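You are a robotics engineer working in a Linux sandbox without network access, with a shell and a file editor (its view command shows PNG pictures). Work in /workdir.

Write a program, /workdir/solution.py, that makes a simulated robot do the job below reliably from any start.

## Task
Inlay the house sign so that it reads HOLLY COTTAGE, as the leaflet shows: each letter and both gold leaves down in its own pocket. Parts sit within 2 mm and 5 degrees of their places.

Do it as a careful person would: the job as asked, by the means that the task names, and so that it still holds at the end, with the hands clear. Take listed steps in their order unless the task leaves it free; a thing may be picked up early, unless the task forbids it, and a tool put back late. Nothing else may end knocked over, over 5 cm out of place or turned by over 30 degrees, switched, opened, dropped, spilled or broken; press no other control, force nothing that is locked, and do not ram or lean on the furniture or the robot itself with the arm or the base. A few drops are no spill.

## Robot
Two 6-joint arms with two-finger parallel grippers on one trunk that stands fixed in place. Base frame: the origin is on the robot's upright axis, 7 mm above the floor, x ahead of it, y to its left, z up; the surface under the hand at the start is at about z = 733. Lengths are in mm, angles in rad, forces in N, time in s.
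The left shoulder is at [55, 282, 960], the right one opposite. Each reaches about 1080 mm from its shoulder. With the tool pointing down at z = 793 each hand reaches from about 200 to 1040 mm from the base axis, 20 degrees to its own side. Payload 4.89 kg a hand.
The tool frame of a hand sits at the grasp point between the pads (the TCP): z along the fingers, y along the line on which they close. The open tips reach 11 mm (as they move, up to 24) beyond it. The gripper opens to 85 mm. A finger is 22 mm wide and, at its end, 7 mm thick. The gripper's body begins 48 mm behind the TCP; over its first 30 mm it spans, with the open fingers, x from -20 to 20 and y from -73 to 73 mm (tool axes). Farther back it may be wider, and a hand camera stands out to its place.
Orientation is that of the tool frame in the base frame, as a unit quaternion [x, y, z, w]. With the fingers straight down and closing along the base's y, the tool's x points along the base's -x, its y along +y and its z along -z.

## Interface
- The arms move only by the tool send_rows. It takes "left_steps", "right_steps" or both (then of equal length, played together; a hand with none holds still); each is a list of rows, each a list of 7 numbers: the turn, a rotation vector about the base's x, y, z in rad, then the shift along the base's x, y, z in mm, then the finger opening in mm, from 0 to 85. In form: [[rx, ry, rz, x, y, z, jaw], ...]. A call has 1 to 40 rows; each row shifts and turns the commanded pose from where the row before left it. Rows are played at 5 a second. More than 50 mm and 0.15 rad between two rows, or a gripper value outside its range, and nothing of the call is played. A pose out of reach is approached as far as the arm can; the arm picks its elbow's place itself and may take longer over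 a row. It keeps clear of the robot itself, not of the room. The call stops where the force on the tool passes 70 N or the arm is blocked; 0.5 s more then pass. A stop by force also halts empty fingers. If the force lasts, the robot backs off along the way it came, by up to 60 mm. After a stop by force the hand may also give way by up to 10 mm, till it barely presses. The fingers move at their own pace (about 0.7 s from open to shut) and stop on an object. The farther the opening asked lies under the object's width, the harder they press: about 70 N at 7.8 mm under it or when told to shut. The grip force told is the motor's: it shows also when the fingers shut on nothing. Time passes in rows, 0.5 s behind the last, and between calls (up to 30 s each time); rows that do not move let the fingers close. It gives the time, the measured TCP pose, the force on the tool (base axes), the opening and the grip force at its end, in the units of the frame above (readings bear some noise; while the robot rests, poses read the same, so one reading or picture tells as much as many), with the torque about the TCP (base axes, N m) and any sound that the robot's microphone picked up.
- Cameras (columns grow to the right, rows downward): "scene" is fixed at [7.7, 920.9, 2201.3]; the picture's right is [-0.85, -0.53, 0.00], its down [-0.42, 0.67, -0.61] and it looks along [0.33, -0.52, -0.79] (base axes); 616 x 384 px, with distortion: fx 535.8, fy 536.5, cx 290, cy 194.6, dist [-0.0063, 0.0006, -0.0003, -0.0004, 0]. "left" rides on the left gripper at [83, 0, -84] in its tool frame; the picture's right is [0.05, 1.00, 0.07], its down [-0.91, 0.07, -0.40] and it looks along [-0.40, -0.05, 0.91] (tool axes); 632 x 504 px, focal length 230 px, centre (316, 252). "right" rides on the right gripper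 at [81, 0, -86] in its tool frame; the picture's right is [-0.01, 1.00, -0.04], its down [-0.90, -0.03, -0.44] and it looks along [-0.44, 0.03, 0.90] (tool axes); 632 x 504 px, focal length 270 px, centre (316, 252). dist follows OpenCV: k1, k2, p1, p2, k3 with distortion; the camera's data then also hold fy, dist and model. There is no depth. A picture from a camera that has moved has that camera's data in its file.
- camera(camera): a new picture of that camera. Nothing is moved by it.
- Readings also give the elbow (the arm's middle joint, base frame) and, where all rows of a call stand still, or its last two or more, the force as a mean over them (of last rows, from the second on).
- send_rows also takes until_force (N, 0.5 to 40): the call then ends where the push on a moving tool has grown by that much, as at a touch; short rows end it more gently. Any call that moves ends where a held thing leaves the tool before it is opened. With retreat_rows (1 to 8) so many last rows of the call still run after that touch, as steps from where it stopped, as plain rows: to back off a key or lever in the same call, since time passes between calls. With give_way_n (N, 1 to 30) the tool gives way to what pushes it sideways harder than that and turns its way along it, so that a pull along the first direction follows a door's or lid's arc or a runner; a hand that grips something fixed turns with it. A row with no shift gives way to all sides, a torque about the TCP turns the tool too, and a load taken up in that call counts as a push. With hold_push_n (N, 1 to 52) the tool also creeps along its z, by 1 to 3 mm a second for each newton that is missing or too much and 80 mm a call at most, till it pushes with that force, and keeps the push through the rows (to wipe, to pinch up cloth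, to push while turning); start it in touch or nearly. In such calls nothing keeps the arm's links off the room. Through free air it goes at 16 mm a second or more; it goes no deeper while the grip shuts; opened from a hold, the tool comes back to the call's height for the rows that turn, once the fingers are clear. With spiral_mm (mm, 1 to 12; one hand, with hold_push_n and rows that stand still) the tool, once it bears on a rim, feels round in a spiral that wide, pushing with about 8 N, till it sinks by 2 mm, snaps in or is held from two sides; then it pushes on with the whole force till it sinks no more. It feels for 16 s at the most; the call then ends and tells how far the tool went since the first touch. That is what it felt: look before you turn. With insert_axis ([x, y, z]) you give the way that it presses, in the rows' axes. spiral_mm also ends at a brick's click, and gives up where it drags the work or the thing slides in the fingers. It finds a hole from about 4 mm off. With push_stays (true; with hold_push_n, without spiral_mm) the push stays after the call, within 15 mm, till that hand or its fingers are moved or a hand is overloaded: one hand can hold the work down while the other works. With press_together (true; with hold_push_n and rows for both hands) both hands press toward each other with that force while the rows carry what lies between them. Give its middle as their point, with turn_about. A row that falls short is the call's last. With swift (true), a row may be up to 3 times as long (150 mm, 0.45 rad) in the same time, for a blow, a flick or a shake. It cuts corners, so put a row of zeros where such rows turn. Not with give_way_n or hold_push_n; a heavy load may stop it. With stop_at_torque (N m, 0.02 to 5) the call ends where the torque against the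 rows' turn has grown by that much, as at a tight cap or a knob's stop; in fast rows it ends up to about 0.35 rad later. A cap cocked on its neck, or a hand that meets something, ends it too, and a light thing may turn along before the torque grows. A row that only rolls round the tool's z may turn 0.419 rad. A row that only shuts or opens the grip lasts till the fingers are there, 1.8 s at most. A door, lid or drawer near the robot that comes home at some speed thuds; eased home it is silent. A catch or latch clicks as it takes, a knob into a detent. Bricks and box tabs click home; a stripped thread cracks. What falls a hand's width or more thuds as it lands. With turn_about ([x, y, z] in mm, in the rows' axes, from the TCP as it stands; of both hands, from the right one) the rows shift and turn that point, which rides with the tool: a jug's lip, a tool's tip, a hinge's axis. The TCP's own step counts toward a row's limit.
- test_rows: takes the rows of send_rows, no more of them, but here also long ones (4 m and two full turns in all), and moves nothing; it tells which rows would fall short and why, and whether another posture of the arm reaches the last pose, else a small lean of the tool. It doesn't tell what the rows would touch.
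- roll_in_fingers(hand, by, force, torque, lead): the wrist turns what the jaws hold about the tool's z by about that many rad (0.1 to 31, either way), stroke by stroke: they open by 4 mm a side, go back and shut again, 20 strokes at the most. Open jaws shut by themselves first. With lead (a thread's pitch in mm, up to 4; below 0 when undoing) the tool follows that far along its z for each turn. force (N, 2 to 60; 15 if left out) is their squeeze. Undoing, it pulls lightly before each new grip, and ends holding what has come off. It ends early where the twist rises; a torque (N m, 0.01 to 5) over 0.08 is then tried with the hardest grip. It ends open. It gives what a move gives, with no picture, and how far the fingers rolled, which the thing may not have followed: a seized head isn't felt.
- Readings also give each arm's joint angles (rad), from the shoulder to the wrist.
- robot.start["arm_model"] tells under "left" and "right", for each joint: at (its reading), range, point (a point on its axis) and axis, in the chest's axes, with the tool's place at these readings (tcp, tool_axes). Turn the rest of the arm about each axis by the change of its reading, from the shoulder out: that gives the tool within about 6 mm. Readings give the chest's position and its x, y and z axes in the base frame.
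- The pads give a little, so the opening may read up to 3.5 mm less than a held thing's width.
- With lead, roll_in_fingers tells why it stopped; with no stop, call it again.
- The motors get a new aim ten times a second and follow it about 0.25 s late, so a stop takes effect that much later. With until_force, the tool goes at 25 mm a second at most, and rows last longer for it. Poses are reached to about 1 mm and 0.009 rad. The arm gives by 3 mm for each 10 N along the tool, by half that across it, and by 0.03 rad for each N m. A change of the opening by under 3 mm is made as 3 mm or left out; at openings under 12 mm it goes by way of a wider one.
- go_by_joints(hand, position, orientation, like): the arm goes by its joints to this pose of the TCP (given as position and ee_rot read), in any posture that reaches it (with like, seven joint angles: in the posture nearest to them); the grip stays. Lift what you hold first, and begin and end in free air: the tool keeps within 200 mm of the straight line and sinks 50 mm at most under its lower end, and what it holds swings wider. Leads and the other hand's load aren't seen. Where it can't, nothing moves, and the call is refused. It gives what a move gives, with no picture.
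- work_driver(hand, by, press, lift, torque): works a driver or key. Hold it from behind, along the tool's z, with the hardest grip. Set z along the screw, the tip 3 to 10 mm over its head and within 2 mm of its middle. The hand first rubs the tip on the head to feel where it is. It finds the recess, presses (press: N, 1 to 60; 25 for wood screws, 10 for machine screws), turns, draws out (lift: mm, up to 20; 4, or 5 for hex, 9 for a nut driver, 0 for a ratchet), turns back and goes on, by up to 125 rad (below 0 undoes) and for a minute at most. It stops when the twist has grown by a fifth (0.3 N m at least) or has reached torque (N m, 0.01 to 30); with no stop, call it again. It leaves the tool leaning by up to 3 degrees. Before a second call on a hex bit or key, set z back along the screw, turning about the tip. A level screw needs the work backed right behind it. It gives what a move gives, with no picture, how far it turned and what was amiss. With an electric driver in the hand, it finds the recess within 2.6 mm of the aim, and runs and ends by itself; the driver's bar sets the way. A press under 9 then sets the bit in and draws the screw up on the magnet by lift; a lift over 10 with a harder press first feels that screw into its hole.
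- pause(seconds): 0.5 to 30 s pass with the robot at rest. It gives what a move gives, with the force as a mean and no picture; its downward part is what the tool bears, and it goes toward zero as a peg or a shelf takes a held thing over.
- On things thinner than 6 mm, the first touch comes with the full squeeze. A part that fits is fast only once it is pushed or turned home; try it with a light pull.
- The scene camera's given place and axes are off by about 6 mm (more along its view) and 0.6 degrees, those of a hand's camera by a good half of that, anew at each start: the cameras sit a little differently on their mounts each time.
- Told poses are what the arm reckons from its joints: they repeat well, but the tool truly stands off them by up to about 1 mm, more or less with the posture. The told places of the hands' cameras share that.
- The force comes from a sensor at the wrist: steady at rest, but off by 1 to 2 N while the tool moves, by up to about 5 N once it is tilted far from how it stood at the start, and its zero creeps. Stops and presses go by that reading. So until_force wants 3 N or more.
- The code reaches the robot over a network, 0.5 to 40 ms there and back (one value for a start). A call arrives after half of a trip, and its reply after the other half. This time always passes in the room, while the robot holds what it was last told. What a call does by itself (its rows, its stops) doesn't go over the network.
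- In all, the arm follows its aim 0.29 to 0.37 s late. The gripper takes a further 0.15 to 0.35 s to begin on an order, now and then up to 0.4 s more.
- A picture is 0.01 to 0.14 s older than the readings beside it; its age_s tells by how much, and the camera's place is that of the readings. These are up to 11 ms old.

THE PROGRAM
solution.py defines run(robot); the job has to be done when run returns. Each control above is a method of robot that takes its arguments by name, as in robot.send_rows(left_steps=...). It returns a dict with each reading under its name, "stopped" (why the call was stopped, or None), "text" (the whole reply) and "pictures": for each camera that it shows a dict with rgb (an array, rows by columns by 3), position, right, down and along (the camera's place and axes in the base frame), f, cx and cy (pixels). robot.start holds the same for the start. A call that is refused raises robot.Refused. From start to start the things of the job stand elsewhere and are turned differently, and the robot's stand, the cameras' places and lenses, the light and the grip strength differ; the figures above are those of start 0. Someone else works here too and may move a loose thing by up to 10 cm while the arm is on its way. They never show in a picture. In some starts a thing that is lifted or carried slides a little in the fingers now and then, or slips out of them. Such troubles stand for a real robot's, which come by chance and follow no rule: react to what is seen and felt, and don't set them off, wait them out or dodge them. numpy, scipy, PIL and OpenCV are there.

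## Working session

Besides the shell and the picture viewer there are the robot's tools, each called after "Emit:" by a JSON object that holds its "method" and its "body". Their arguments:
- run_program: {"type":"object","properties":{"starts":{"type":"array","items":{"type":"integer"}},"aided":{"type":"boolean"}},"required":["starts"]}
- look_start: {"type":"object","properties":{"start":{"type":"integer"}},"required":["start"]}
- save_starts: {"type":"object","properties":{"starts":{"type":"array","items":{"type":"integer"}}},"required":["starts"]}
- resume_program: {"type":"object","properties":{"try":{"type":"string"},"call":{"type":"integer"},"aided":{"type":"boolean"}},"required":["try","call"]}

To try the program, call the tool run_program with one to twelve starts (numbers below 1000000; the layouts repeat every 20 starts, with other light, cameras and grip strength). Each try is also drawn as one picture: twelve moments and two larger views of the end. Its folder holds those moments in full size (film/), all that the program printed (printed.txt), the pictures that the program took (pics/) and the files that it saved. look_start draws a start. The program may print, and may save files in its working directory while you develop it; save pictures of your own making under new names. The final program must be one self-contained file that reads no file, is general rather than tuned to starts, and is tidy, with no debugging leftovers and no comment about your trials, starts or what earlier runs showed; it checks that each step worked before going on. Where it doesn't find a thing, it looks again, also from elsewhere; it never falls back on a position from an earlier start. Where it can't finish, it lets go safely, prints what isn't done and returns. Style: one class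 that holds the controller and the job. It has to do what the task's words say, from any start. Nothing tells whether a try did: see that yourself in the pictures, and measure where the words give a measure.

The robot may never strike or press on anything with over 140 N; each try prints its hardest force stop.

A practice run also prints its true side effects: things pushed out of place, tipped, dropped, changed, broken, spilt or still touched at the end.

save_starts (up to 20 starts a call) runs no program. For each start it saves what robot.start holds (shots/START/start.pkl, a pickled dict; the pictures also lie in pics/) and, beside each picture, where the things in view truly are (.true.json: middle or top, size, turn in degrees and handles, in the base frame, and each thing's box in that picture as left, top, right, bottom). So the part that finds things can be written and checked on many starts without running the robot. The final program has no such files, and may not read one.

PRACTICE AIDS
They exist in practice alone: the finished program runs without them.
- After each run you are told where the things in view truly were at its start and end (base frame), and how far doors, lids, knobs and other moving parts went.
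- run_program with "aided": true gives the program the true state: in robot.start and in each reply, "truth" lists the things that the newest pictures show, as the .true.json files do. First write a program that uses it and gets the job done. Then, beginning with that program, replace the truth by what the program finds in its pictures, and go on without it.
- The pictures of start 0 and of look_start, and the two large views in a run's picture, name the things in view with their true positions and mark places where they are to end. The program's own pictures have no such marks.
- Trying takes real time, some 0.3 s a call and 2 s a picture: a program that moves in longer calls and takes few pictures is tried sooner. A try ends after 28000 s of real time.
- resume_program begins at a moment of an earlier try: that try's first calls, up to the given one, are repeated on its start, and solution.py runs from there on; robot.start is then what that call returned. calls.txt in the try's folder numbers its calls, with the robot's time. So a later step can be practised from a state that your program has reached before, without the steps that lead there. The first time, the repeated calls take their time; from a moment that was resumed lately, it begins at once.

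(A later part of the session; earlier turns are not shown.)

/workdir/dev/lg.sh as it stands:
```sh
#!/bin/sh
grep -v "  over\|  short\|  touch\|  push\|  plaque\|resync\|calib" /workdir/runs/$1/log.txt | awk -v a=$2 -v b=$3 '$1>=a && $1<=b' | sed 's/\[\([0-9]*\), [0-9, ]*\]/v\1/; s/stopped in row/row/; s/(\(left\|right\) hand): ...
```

Emit:
{"method": "run_program", "body": {"starts": [147,144,161,169,172,175]}}

```text
start 147: the program ran to its end; ended at 2604 s after 1197 calls; force stops 0; side effects: none; picture: runs/021_start147/film.png
truly, at the start (base frame, mm): house sign plaque middle [711.0, -19.0, 759.0], turned -98.0 degrees; letter h inlay middle [754.0, -275.0, 761.0], turned 177.0 degrees; letter o inlay middle [703.0, -244.0, 761.0], turned 110.0 degrees; letter l inlay middle [756.0, 339.0, 761.0], turned -126.0 degrees; letter l inlay middle [682.0, -406.0, 761.0], turned 54.0 degrees; letter y inlay middle [484.0, -340.0, 755.0], turned 166.0 degrees; letter c inlay middle [582.0, -340.0, 761.0], turned 4.0 degrees; letter o inlay middle [570.0, 324.0, 755.0], turned -177.0 degrees; letter t inlay middle [559.0, 223.0, 755.0], turned 34.0 degrees; letter t inlay middle [518.0, -218.0, 755.0], turned 12.0 degrees; letter a inlay middle [848.0, 176.0, 761.0], turned -84.0 degrees; letter g inlay middle [681.0, 345.0, 761.0], turned -77.0 degrees; letter e inlay middle [733.0, 184.0, 761.0], turned 81.0 degrees; holly leaf inlay middle [855.0, 306.0, 761.0], turned -102.0 degrees; holly leaf inlay middle [714.0, -329.0, 761.0], turned -169.0 degrees; second letter board middle [683.0, -321.0, 754.0], turned -99.0 degrees
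truly, at the end (base frame, mm): house sign plaque middle [721.0, -18.0, 759.0], turned -96.0 degrees; letter h inlay middle [753.0, 48.0, 771.0], turned 84.0 degrees; letter o inlay middle [689.0, 56.0, 771.0], turned 84.0 degrees; letter l inlay middle [746.0, -25.0, 771.0], turned -96.0 degrees; letter l inlay middle [742.0, -56.0, 771.0], turned -96.0 degrees; letter y inlay middle [739.0, -88.0, 771.0], turned -96.0 degrees; letter c inlay middle [692.0, 94.0, 771.0], turned -95.0 degrees; letter o inlay middle [749.0, 10.0, 771.0], turned 85.0 degrees; letter t inlay middle [685.0, 18.0, 771.0], turned -96.0 degrees; letter t inlay middle [681.0, -17.0, 771.0], turned 84.0 degrees; letter a inlay middle [678.0, -50.0, 771.0], turned -95.0 degrees; letter g inlay middle [675.0, -89.0, 771.0], turned -95.0 degrees; letter e inlay middle [671.0, -124.0, 771.0], turned -96.0 degrees; holly leaf inlay middle [722.0, 147.0, 760.0], turned 180.0 degrees; holly leaf inlay middle [713.0, -329.0, 761.0], turned -169.0 degrees; first letter board middle [763.0, 267.0, 754.0], turned -96.0 degrees
ROP_TEST else 1600) or sum(l.split()[1].isupper() for l in LOG) > (60 if DROP_TEST else 30): raise KeyError("watchdog")
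                                                                                                                                    ^^^^^^^^^^^^^^^^^^^^^^^^^^
KeyError: 'watchdog'

118:LOST 183:LOST 304:LOST 318:PHANTOM 339:PICK 367:PICK 443:LOST 466:SHORT 512:LOST 573:LOST 799:LOST 824:SLID 887:LOST 997:BLOCKED 997:LOST 1056:LOST 1111:LOST 1153:BLOCKED 1153:LOST 1204:LOST 1282:PICK 1330:PICK 1382:PICK 1435:PICK 1481:PICK 1536:PICK 1587:PICK 1647:PICK 1692:PICK 1749:PICK 1805:PICK 1865:PICK 1911:PICK 1966:PICK 2020:PICK 2079:PICK 2132:PICK 2191:PICK 2244:PICK 2304:PICK 2358:PICK 2415:PICK 2470:PICK 2531:PICK 2585:PICK 2604:CRASH
sim 2603.9 real 2321 cpu 509 pics 311

start 144: the program ran to its end; ended at 1389 s after 641 calls; force stops 0; side effects: none; picture: runs/021_start144/film.png
truly, at the start (base frame, mm): house sign plaque middle [693.0, 13.0, 741.0], turned -103.0 degrees; letter h inlay middle [518.0, 296.0, 737.0], turned 140.0 degrees; letter o inlay middle [789.0, 256.0, 744.0], turned 133.0 degrees; letter l inlay middle [715.0, 364.0, 744.0], turned -12.0 degrees; letter l inlay middle [645.0, -258.0, 744.0], turned 70.0 degrees; letter y inlay middle [555.0, -138.0, 737.0], turned 173.0 degrees; letter c inlay middle [664.0, 268.0, 744.0], turned 149.0 degrees; letter o inlay middle [543.0, 420.0, 737.0], turned -9.0 degrees; letter t inlay middle [490.0, 204.0, 737.0], turned -59.0 degrees; letter t inlay middle [563.0, -363.0, 744.0], turned 97.0 degrees; letter a inlay middle [704.0, -286.0, 744.0], turned -34.0 degrees; letter g inlay middle [421.0, -290.0, 737.0], turned -118.0 degrees; letter e inlay middle [673.0, -360.0, 744.0], turned 82.0 degrees; holly leaf inlay middle [788.0, 397.0, 744.0], turned 138.0 degrees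; holly leaf inlay middle [735.0, -376.0, 744.0], turned 13.0 degrees; first letter board middle [708.0, 344.0, 737.0], turned -100.0 degrees
truly, at the end (base frame, mm): house sign plaque middle [696.0, 12.0, 741.0], turned -103.0 degrees; letter h inlay middle [737.0, 74.0, 753.0], turned -103.0 degrees; letter o inlay middle [728.0, 37.0, 753.0], turned -103.0 degrees; letter l inlay middle [720.0, 2.0, 753.0], turned -104.0 degrees; letter l inlay middle [712.0, -28.0, 753.0], turned -104.0 degrees; letter y inlay middle [705.0, -59.0, 753.0], turned -103.0 degrees; letter c inlay middle [683.0, 128.0, 753.0], turned -103.0 degrees; letter o inlay middle [674.0, 91.0, 753.0], turned 76.0 degrees; letter t inlay middle [665.0, 54.0, 753.0], turned -103.0 degrees; letter t inlay middle [657.0, 19.0, 753.0], turned -103.0 degrees; letter a inlay middle [649.0, -14.0, 753.0], turned -104.0 degrees; letter g inlay middle [640.0, -52.0, 753.0], turned -103.0 degrees; letter e inlay middle [632.0, -86.0, 753.0], turned -104.0 degrees; holly leaf inlay middle [695.0, -106.0, 753.0], turned -64.0 degrees; holly leaf inlay middle [748.0, 118.0, 753.0], turned 36.0 degrees; blue t-shirt middle [434.0, -739.0, 771.0], its own corners (two of the hem, then the upper outer ends) [[453.0, -622.0, 732.0], [452.0, -751.0, 732.0], [338.0, -630.0, 733.0], [510.0, -672.0, 731.0]], the middle of its top edge [399.0, -870.0, 736.0], 13% lying open
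All parts are in their pockets.
145:LOST 237:LOST 360:LOST 494:LOST 588:LOST 1122:LOST
sim 1389.2 real 1359 cpu 292 pics 158

start 161: the program ran to its end; ended at 1302 s after 631 calls; force stops 0; side effects: none; picture: runs/021_start161/film.png
truly, at the start (base frame, mm): house sign plaque middle [701.0, -45.0, 743.0], turned -1.0 degrees; letter h inlay middle [737.0, 300.0, 745.0], turned -59.0 degrees; letter o inlay middle [831.0, 172.0, 745.0], turned 88.0 degrees; letter l inlay middle [761.0, 260.0, 745.0], turned 77.0 degrees; letter l inlay middle [731.0, -317.0, 745.0], turned -103.0 degrees; letter y inlay middle [470.0, -327.0, 739.0], turned -177.0 degrees; letter c inlay middle [594.0, -303.0, 745.0], turned -55.0 degrees; letter o inlay middle [579.0, 166.0, 739.0], turned 108.0 degrees; letter t inlay middle [751.0, -279.0, 745.0], turned -82.0 degrees; letter t inlay middle [649.0, -377.0, 745.0], turned -11.0 degrees; letter a inlay middle [684.0, 262.0, 745.0], turned -51.0 degrees; letter g inlay middle [766.0, 191.0, 745.0], turned -169.0 degrees; letter e inlay middle [701.0, -270.0, 748.0], turned 0.0 degrees; holly leaf inlay middle [831.0, 279.0, 745.0], turned -179.0 degrees; holly leaf inlay middle [782.0, -336.0, 745.0], turned 124.0 degrees; second letter board middle [695.0, -355.0, 738.0], turned -81.0 degrees
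truly, at the end (base frame, mm): house sign plaque middle [701.0, -45.0, 743.0], turned -1.0 degrees; letter h inlay middle [631.0, -18.0, 755.0], turned -1.0 degrees; letter o inlay middle [670.0, -18.0, 755.0], turned -1.0 degrees; letter l inlay middle [706.0, -20.0, 755.0], turned -1.0 degrees; letter l inlay middle [738.0, -20.0, 755.0], turned -1.0 degrees; letter y inlay middle [771.0, -20.0, 755.0], turned -1.0 degrees; letter c inlay middle [589.0, -83.0, 755.0], turned -1.0 degrees; letter o inlay middle [628.0, -84.0, 755.0], turned 179.0 degrees; letter t inlay middle [703.0, -86.0, 755.0], turned -1.0 degrees; letter t inlay middle [666.0, -85.0, 755.0], turned -1.0 degrees; letter a inlay middle [738.0, -87.0, 755.0], turned -1.0 degrees; letter g inlay middle [778.0, -88.0, 755.0], turned -1.0 degrees; letter e inlay middle [814.0, -89.0, 755.0], turned -1.0 degrees; holly leaf inlay middle [820.0, -21.0, 755.0], turned 38.0 degrees; holly leaf inlay middle [584.0, -16.0, 755.0], turned 139.0 degrees; yellow cloth middle [586.0, 647.0, 752.0], its own corners [[687.0, 686.0, 733.0], [582.0, 662.0, 733.0], [455.0, 591.0, 733.0], [610.0, 744.0, 733.0]], 28% lying open
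All parts are in their pockets.
112:LOST 635:LOST 809:LOST 897:LOST 1120:LOST 1183:BLOCKED 1183:LOST 1205:SLID 1260:UNSEATED 1278:UNSEATED
sim 1302.4 real 1249 cpu 242 pics 151

start 169: the program ran to its end; ended at 1262 s after 570 calls; force stops 0; side effects: none; picture: runs/021_start169/film.png
truly, at the start (base frame, mm): house sign plaque middle [632.0, -109.0, 746.0], turned 95.0 degrees; letter h inlay middle [543.0, 291.0, 742.0], turned -174.0 degrees; letter o inlay middle [631.0, -372.0, 748.0], turned 49.0 degrees; letter l inlay middle [693.0, -384.0, 748.0], turned -136.0 degrees; letter l inlay middle [668.0, -494.0, 748.0], turned 147.0 degrees; letter y inlay middle [779.0, 188.0, 748.0], turned 147.0 degrees; letter c inlay middle [694.0, 261.0, 748.0], turned -99.0 degrees; letter o inlay middle [646.0, 219.0, 748.0], turned -139.0 degrees; letter t inlay middle [628.0, 284.0, 748.0], turned 88.0 degrees; letter t inlay middle [473.0, -332.0, 742.0], turned -64.0 degrees; letter a inlay middle [764.0, -371.0, 748.0], turned 107.0 degrees; letter g inlay middle [539.0, -488.0, 742.0], turned 144.0 degrees; letter e inlay middle [704.0, 317.0, 748.0], turned -74.0 degrees; holly leaf inlay middle [777.0, 302.0, 748.0], turned 63.0 degrees; holly leaf inlay middle [743.0, -461.0, 748.0], turned 151.0 degrees; first letter board middle [704.0, 244.0, 740.0], turned -97.0 degrees
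truly, at the end (base frame, mm): house sign plaque middle [633.0, -109.0, 746.0], turned 95.0 degrees; letter h inlay middle [611.0, -189.0, 760.0], turned -85.0 degrees; letter o inlay middle [685.0, -185.0, 760.0], turned 95.0 degrees; letter l inlay middle [600.0, -71.0, 760.0], turned 95.0 degrees; letter l inlay middle [604.0, -106.0, 760.0], turned 96.0 degrees; letter y inlay middle [597.0, -36.0, 760.0], turned 95.0 degrees; letter c inlay middle [689.0, -228.0, 760.0], turned 96.0 degrees; letter o inlay middle [608.0, -147.0, 760.0], turned -84.0 degrees; letter t inlay middle [677.0, -102.0, 760.0], turned 96.0 degrees; letter t inlay middle [681.0, -143.0, 760.0], turned 95.0 degrees; letter a inlay middle [674.0, -63.0, 760.0], turned 95.0 degrees; letter g inlay middle [669.0, -19.0, 760.0], turned 95.0 degrees; letter e inlay middle [666.0, 20.0, 760.0], turned 95.0 degrees; holly leaf inlay middle [616.0, -241.0, 760.0], turned -125.0 degrees; holly leaf inlay middle [592.0, 18.0, 760.0], turned 135.0 degrees; yellow cloth middle [499.0, 589.0, 754.0], its own corners [[596.0, 637.0, 735.0], [494.0, 603.0, 735.0], [375.0, 520.0, 735.0], [514.0, 688.0, 735.0]], 28% lying open
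All parts are in their pockets.
127:LOST 248:LOST 570:LOST 636:LOST 898:LOST 1038:LOST 1198:LOST 1211:PHANTOM
sim 1261.6 real 1247 cpu 267 pics 139

start 172: the program ran to its end; ended at 2090 s after 873 calls; force stops 0; side effects: none; picture: runs/021_start172/film.png
truly, at the start (base frame, mm): house sign plaque middle [695.0, 15.0, 744.0], turned 11.0 degrees; letter h inlay middle [599.0, 224.0, 741.0], turned 86.0 degrees; letter o inlay middle [668.0, 373.0, 746.0], turned 67.0 degrees; letter l inlay middle [738.0, -167.0, 746.0], turned -155.0 degrees; letter l inlay middle [786.0, -296.0, 746.0], turned 111.0 degrees; letter y inlay middle [811.0, -167.0, 746.0], turned -85.0 degrees; letter c inlay middle [666.0, -293.0, 746.0], turned -153.0 degrees; letter o inlay middle [493.0, 367.0, 741.0], turned 74.0 degrees; letter t inlay middle [463.0, 447.0, 741.0], turned 9.0 degrees; letter t inlay middle [565.0, -294.0, 741.0], turned 64.0 degrees; letter a inlay middle [714.0, 323.0, 746.0], turned -173.0 degrees; letter g inlay middle [558.0, -216.0, 741.0], turned 58.0 degrees; letter e inlay middle [641.0, 480.0, 746.0], turned -48.0 degrees; holly leaf inlay middle [726.0, 495.0, 746.0], turned -26.0 degrees; holly leaf inlay middle [838.0, -323.0, 746.0], turned -18.0 degrees; first letter board middle [656.0, 399.0, 739.0], turned -81.0 degrees
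truly, at the end (base frame, mm): house sign plaque middle [644.0, 20.0, 744.0], turned 11.0 degrees; letter h inlay middle [566.0, 33.0, 758.0], turned -169.0 degrees; letter o inlay middle [606.0, 41.0, 758.0], turned 11.0 degrees; letter l inlay middle [644.0, 48.0, 758.0], turned 10.0 degrees; letter l inlay middle [676.0, 54.0, 758.0], turned 11.0 degrees; letter y inlay middle [710.0, 60.0, 758.0], turned 11.0 degrees; letter c inlay middle [538.0, -44.0, 758.0], turned 12.0 degrees; letter o inlay middle [578.0, -36.0, 758.0], turned 12.0 degrees; letter t inlay middle [618.0, -28.0, 758.0], turned 11.0 degrees; letter t inlay middle [655.0, -21.0, 758.0], turned 12.0 degrees; letter a inlay middle [691.0, -14.0, 758.0], turned 11.0 degrees; letter g inlay middle [731.0, -6.0, 758.0], turned 11.0 degrees; letter e inlay middle [769.0, 2.0, 758.0], turned 11.0 degrees; holly leaf inlay middle [518.0, 23.0, 758.0], turned 151.0 degrees; holly leaf inlay middle [760.0, 71.0, 758.0], turned 51.0 degrees; yellow cloth middle [409.0, 727.0, 753.0], its own corners [[499.0, 788.0, 734.0], [402.0, 740.0, 734.0], [295.0, 642.0, 734.0], [411.0, 826.0, 734.0]], 28% lying open
All parts are in their pockets.
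142:LOST 234:LOST 424:PHANTOM 972:LOST 977:MIRRORED 1175:LOST 1350:LOST 1419:LOST 1444:SLID 1489:LOST 1588:PICK 1890:LOST 1960:LOST
sim 2090.1 real 1989 cpu 489 pics 227

start 175: the program ran to its end; ended at 1025 s after 535 calls; force stops 0; side effects: none; picture: runs/021_start175/film.png
truly, at the start (base frame, mm): house sign plaque middle [654.0, -203.0, 752.0], turned -19.0 degrees; letter h inlay middle [827.0, 138.0, 761.0], turned -171.0 degrees; letter o inlay middle [722.0, 34.0, 755.0], turned -30.0 degrees; letter l inlay middle [666.0, -480.0, 755.0], turned -3.0 degrees; letter l inlay middle [634.0, -536.0, 755.0], turned 153.0 degrees; letter y inlay middle [408.0, -495.0, 749.0], turned -155.0 degrees; letter c inlay middle [677.0, 118.0, 755.0], turned 175.0 degrees; letter o inlay middle [789.0, -3.0, 755.0], turned 17.0 degrees; letter t inlay middle [588.0, 76.0, 749.0], turned -127.0 degrees; letter t inlay middle [449.0, -432.0, 749.0], turned -161.0 degrees; letter a inlay middle [731.0, -503.0, 755.0], turned -90.0 degrees; letter g inlay middle [568.0, -504.0, 755.0], turned -8.0 degrees; letter e inlay middle [768.0, 116.0, 755.0], turned -129.0 degrees; holly leaf inlay middle [844.0, 40.0, 755.0], turned -95.0 degrees; holly leaf inlay middle [657.0, -620.0, 755.0], turned -8.0 degrees; first letter board middle [756.0, 63.0, 748.0], turned -110.0 degrees
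truly, at the end (base frame, mm): house sign plaque middle [654.0, -203.0, 752.0], turned -19.0 degrees; letter h inlay middle [596.0, -156.0, 765.0], turned -19.0 degrees; letter o inlay middle [572.0, -218.0, 765.0], turned 161.0 degrees; letter l inlay middle [666.0, -181.0, 765.0], turned -19.0 degrees; letter l inlay middle [696.0, -191.0, 765.0], turned -19.0 degrees; letter y inlay middle [727.0, -202.0, 765.0], turned -19.0 degrees; letter c inlay middle [537.0, -205.0, 765.0], turned -19.0 degrees; letter o inlay middle [633.0, -168.0, 765.0], turned -20.0 degrees; letter t inlay middle [643.0, -242.0, 765.0], turned 161.0 degrees; letter t inlay middle [609.0, -230.0, 765.0], turned -19.0 degrees; letter a inlay middle [675.0, -253.0, 765.0], turned -19.0 degrees; letter g inlay middle [713.0, -266.0, 765.0], turned -19.0 degrees; letter e inlay middle [747.0, -278.0, 765.0], turned -19.0 degrees; holly leaf inlay middle [773.0, -217.0, 765.0], turned 21.0 degrees; holly leaf inlay middle [553.0, -140.0, 765.0], turned 120.0 degrees; second letter board middle [640.0, -536.0, 748.0], turned -108.0 degrees
All parts are in their pockets.
141:LOST 196:LOST 330:LOST 471:SLID 610:LOST 666:LOST 760:LOST 949:LOST
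sim 1025.3 real 986 cpu 182 pics 121
```

```bash
cd /workdir && ls dev && wc -l dev/p?_*.py dev/dbg.py && sh dev/lg.sh 021_start147 1200 1450 | head -80
```

```text
L.py
V.py
ba.py
ba2.py
bak
crop.py
dbg.py
e1.py
e2.py
e3.py
e4.py
e5.py
e6.py
e7.py
e8.py
ed.py
exp1.py
explore_base.py
geo.py
leaf.py
lg.sh
lint.py
list.py
mk.sh
model.py
outlines.txt
p0_head.py
p1_vision.py
p2_ctrl.py
p3_job.py
parts.py
poly.py
show.py
show_held.py
st.py
t_a.py
t_col.py
t_feas.py
t_h.py
t_in.py
t_leaf.py
t_leaf2.py
t_leaflet.py
t_ledge.py
t_ledge2.py
t_lf.py
t_lf2.py
t_lo.py
t_map.py
t_plan.py
t_plq.py
t_reach.py
t_sv.py
t_sv2.py
t_tb.py
t_why.py
truth.py
vis0.py
   144 dev/p0_head.py
   870 dev/p1_vision.py
   469 dev/p2_ctrl.py
   433 dev/p3_job.py
    63 dev/dbg.py
  1979 total
 1200 grip 23.34 23.20 62.60 [0.1, -0.1, -0.2]
 1204 testdrop leaf [753.86 125.64 837.12] 17.21
 1204 LOST leaf [753.9 125.63 836.96] 48.90 
 1209 scan 133 
 1218 scan 134 
 1242 hunt 3 leaf 130 v135 [738.9 145.7 18.8] tilt 60 0.70 elsewhere 0.37
 1242 plan left leaf [739. 152.] lay_down 49.08 tilt 0 rest 60 room 14 g 49.10
 1282 grip 20.35 14.30 36.90 [-0.1, 0.5, -0.5]
 1282 PICK FAILED [ 0.09 1.35 -0.05 -0. -0. 0.11] None
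 1288 plan left leaf [739. 152.] lay_down 51.01 tilt 0 rest 60 room 14 g 51.40
 1308 hunt 4 leaf 45 v142 [738.7 146.3 11.1] tilt 90 0.57 elsewhere 0.17
 1308 plan left leaf [739. 153.] lay_down 54.07 tilt 0 rest 90 room 14 g 58.90
 1330 grip 17.78 7.30 0.00 [-0.6, 0.7, 6.9]
 1330 PICK FAILED [ 1.82 0.13 -3.52 -0.08 -0.08 -0. ] None
 1338 plan left leaf [739. 153.] lay_down 58.57 tilt 0 rest 90 room 14 g 58.90
 1358 hunt 5 leaf 45 v149 [738.3 145.9 11.2] tilt 91 0.59 elsewhere 0.19
 1358 plan left leaf [738. 153.] lay_down 58.08 tilt 0 rest 91 room 14 g 59.00
 1382 grip 17.84 8.10 0.00 [-1.2, 0.3, 4.4]
 1382 PICK FAILED [ 0.96 -0.58 -1.97 0.08 -0.08 -0. ] None
 1390 plan right leaf [738. 153.] lay_down 62.01 tilt 0 rest 91 room 14 g 59.00
 1418 hunt 6 leaf 45 v156 [737.1 146.2 11.6] tilt 89 0.56 elsewhere 0.00
 1418 plan right leaf [737. 153.] lay_down 61.26 tilt 0 rest 89 room 14 g 59.00
 1435 grip 17.93 7.60 0.30 [-1.2, -0.6, 5.4]
 1435 PICK FAILED [-1.13 -0.06 -1.85 -0.32 -0.16 0.16] None
 1443 plan right leaf [737. 153.] lay_down 65.76 tilt 0 rest 89 room 14 g 59.00
```

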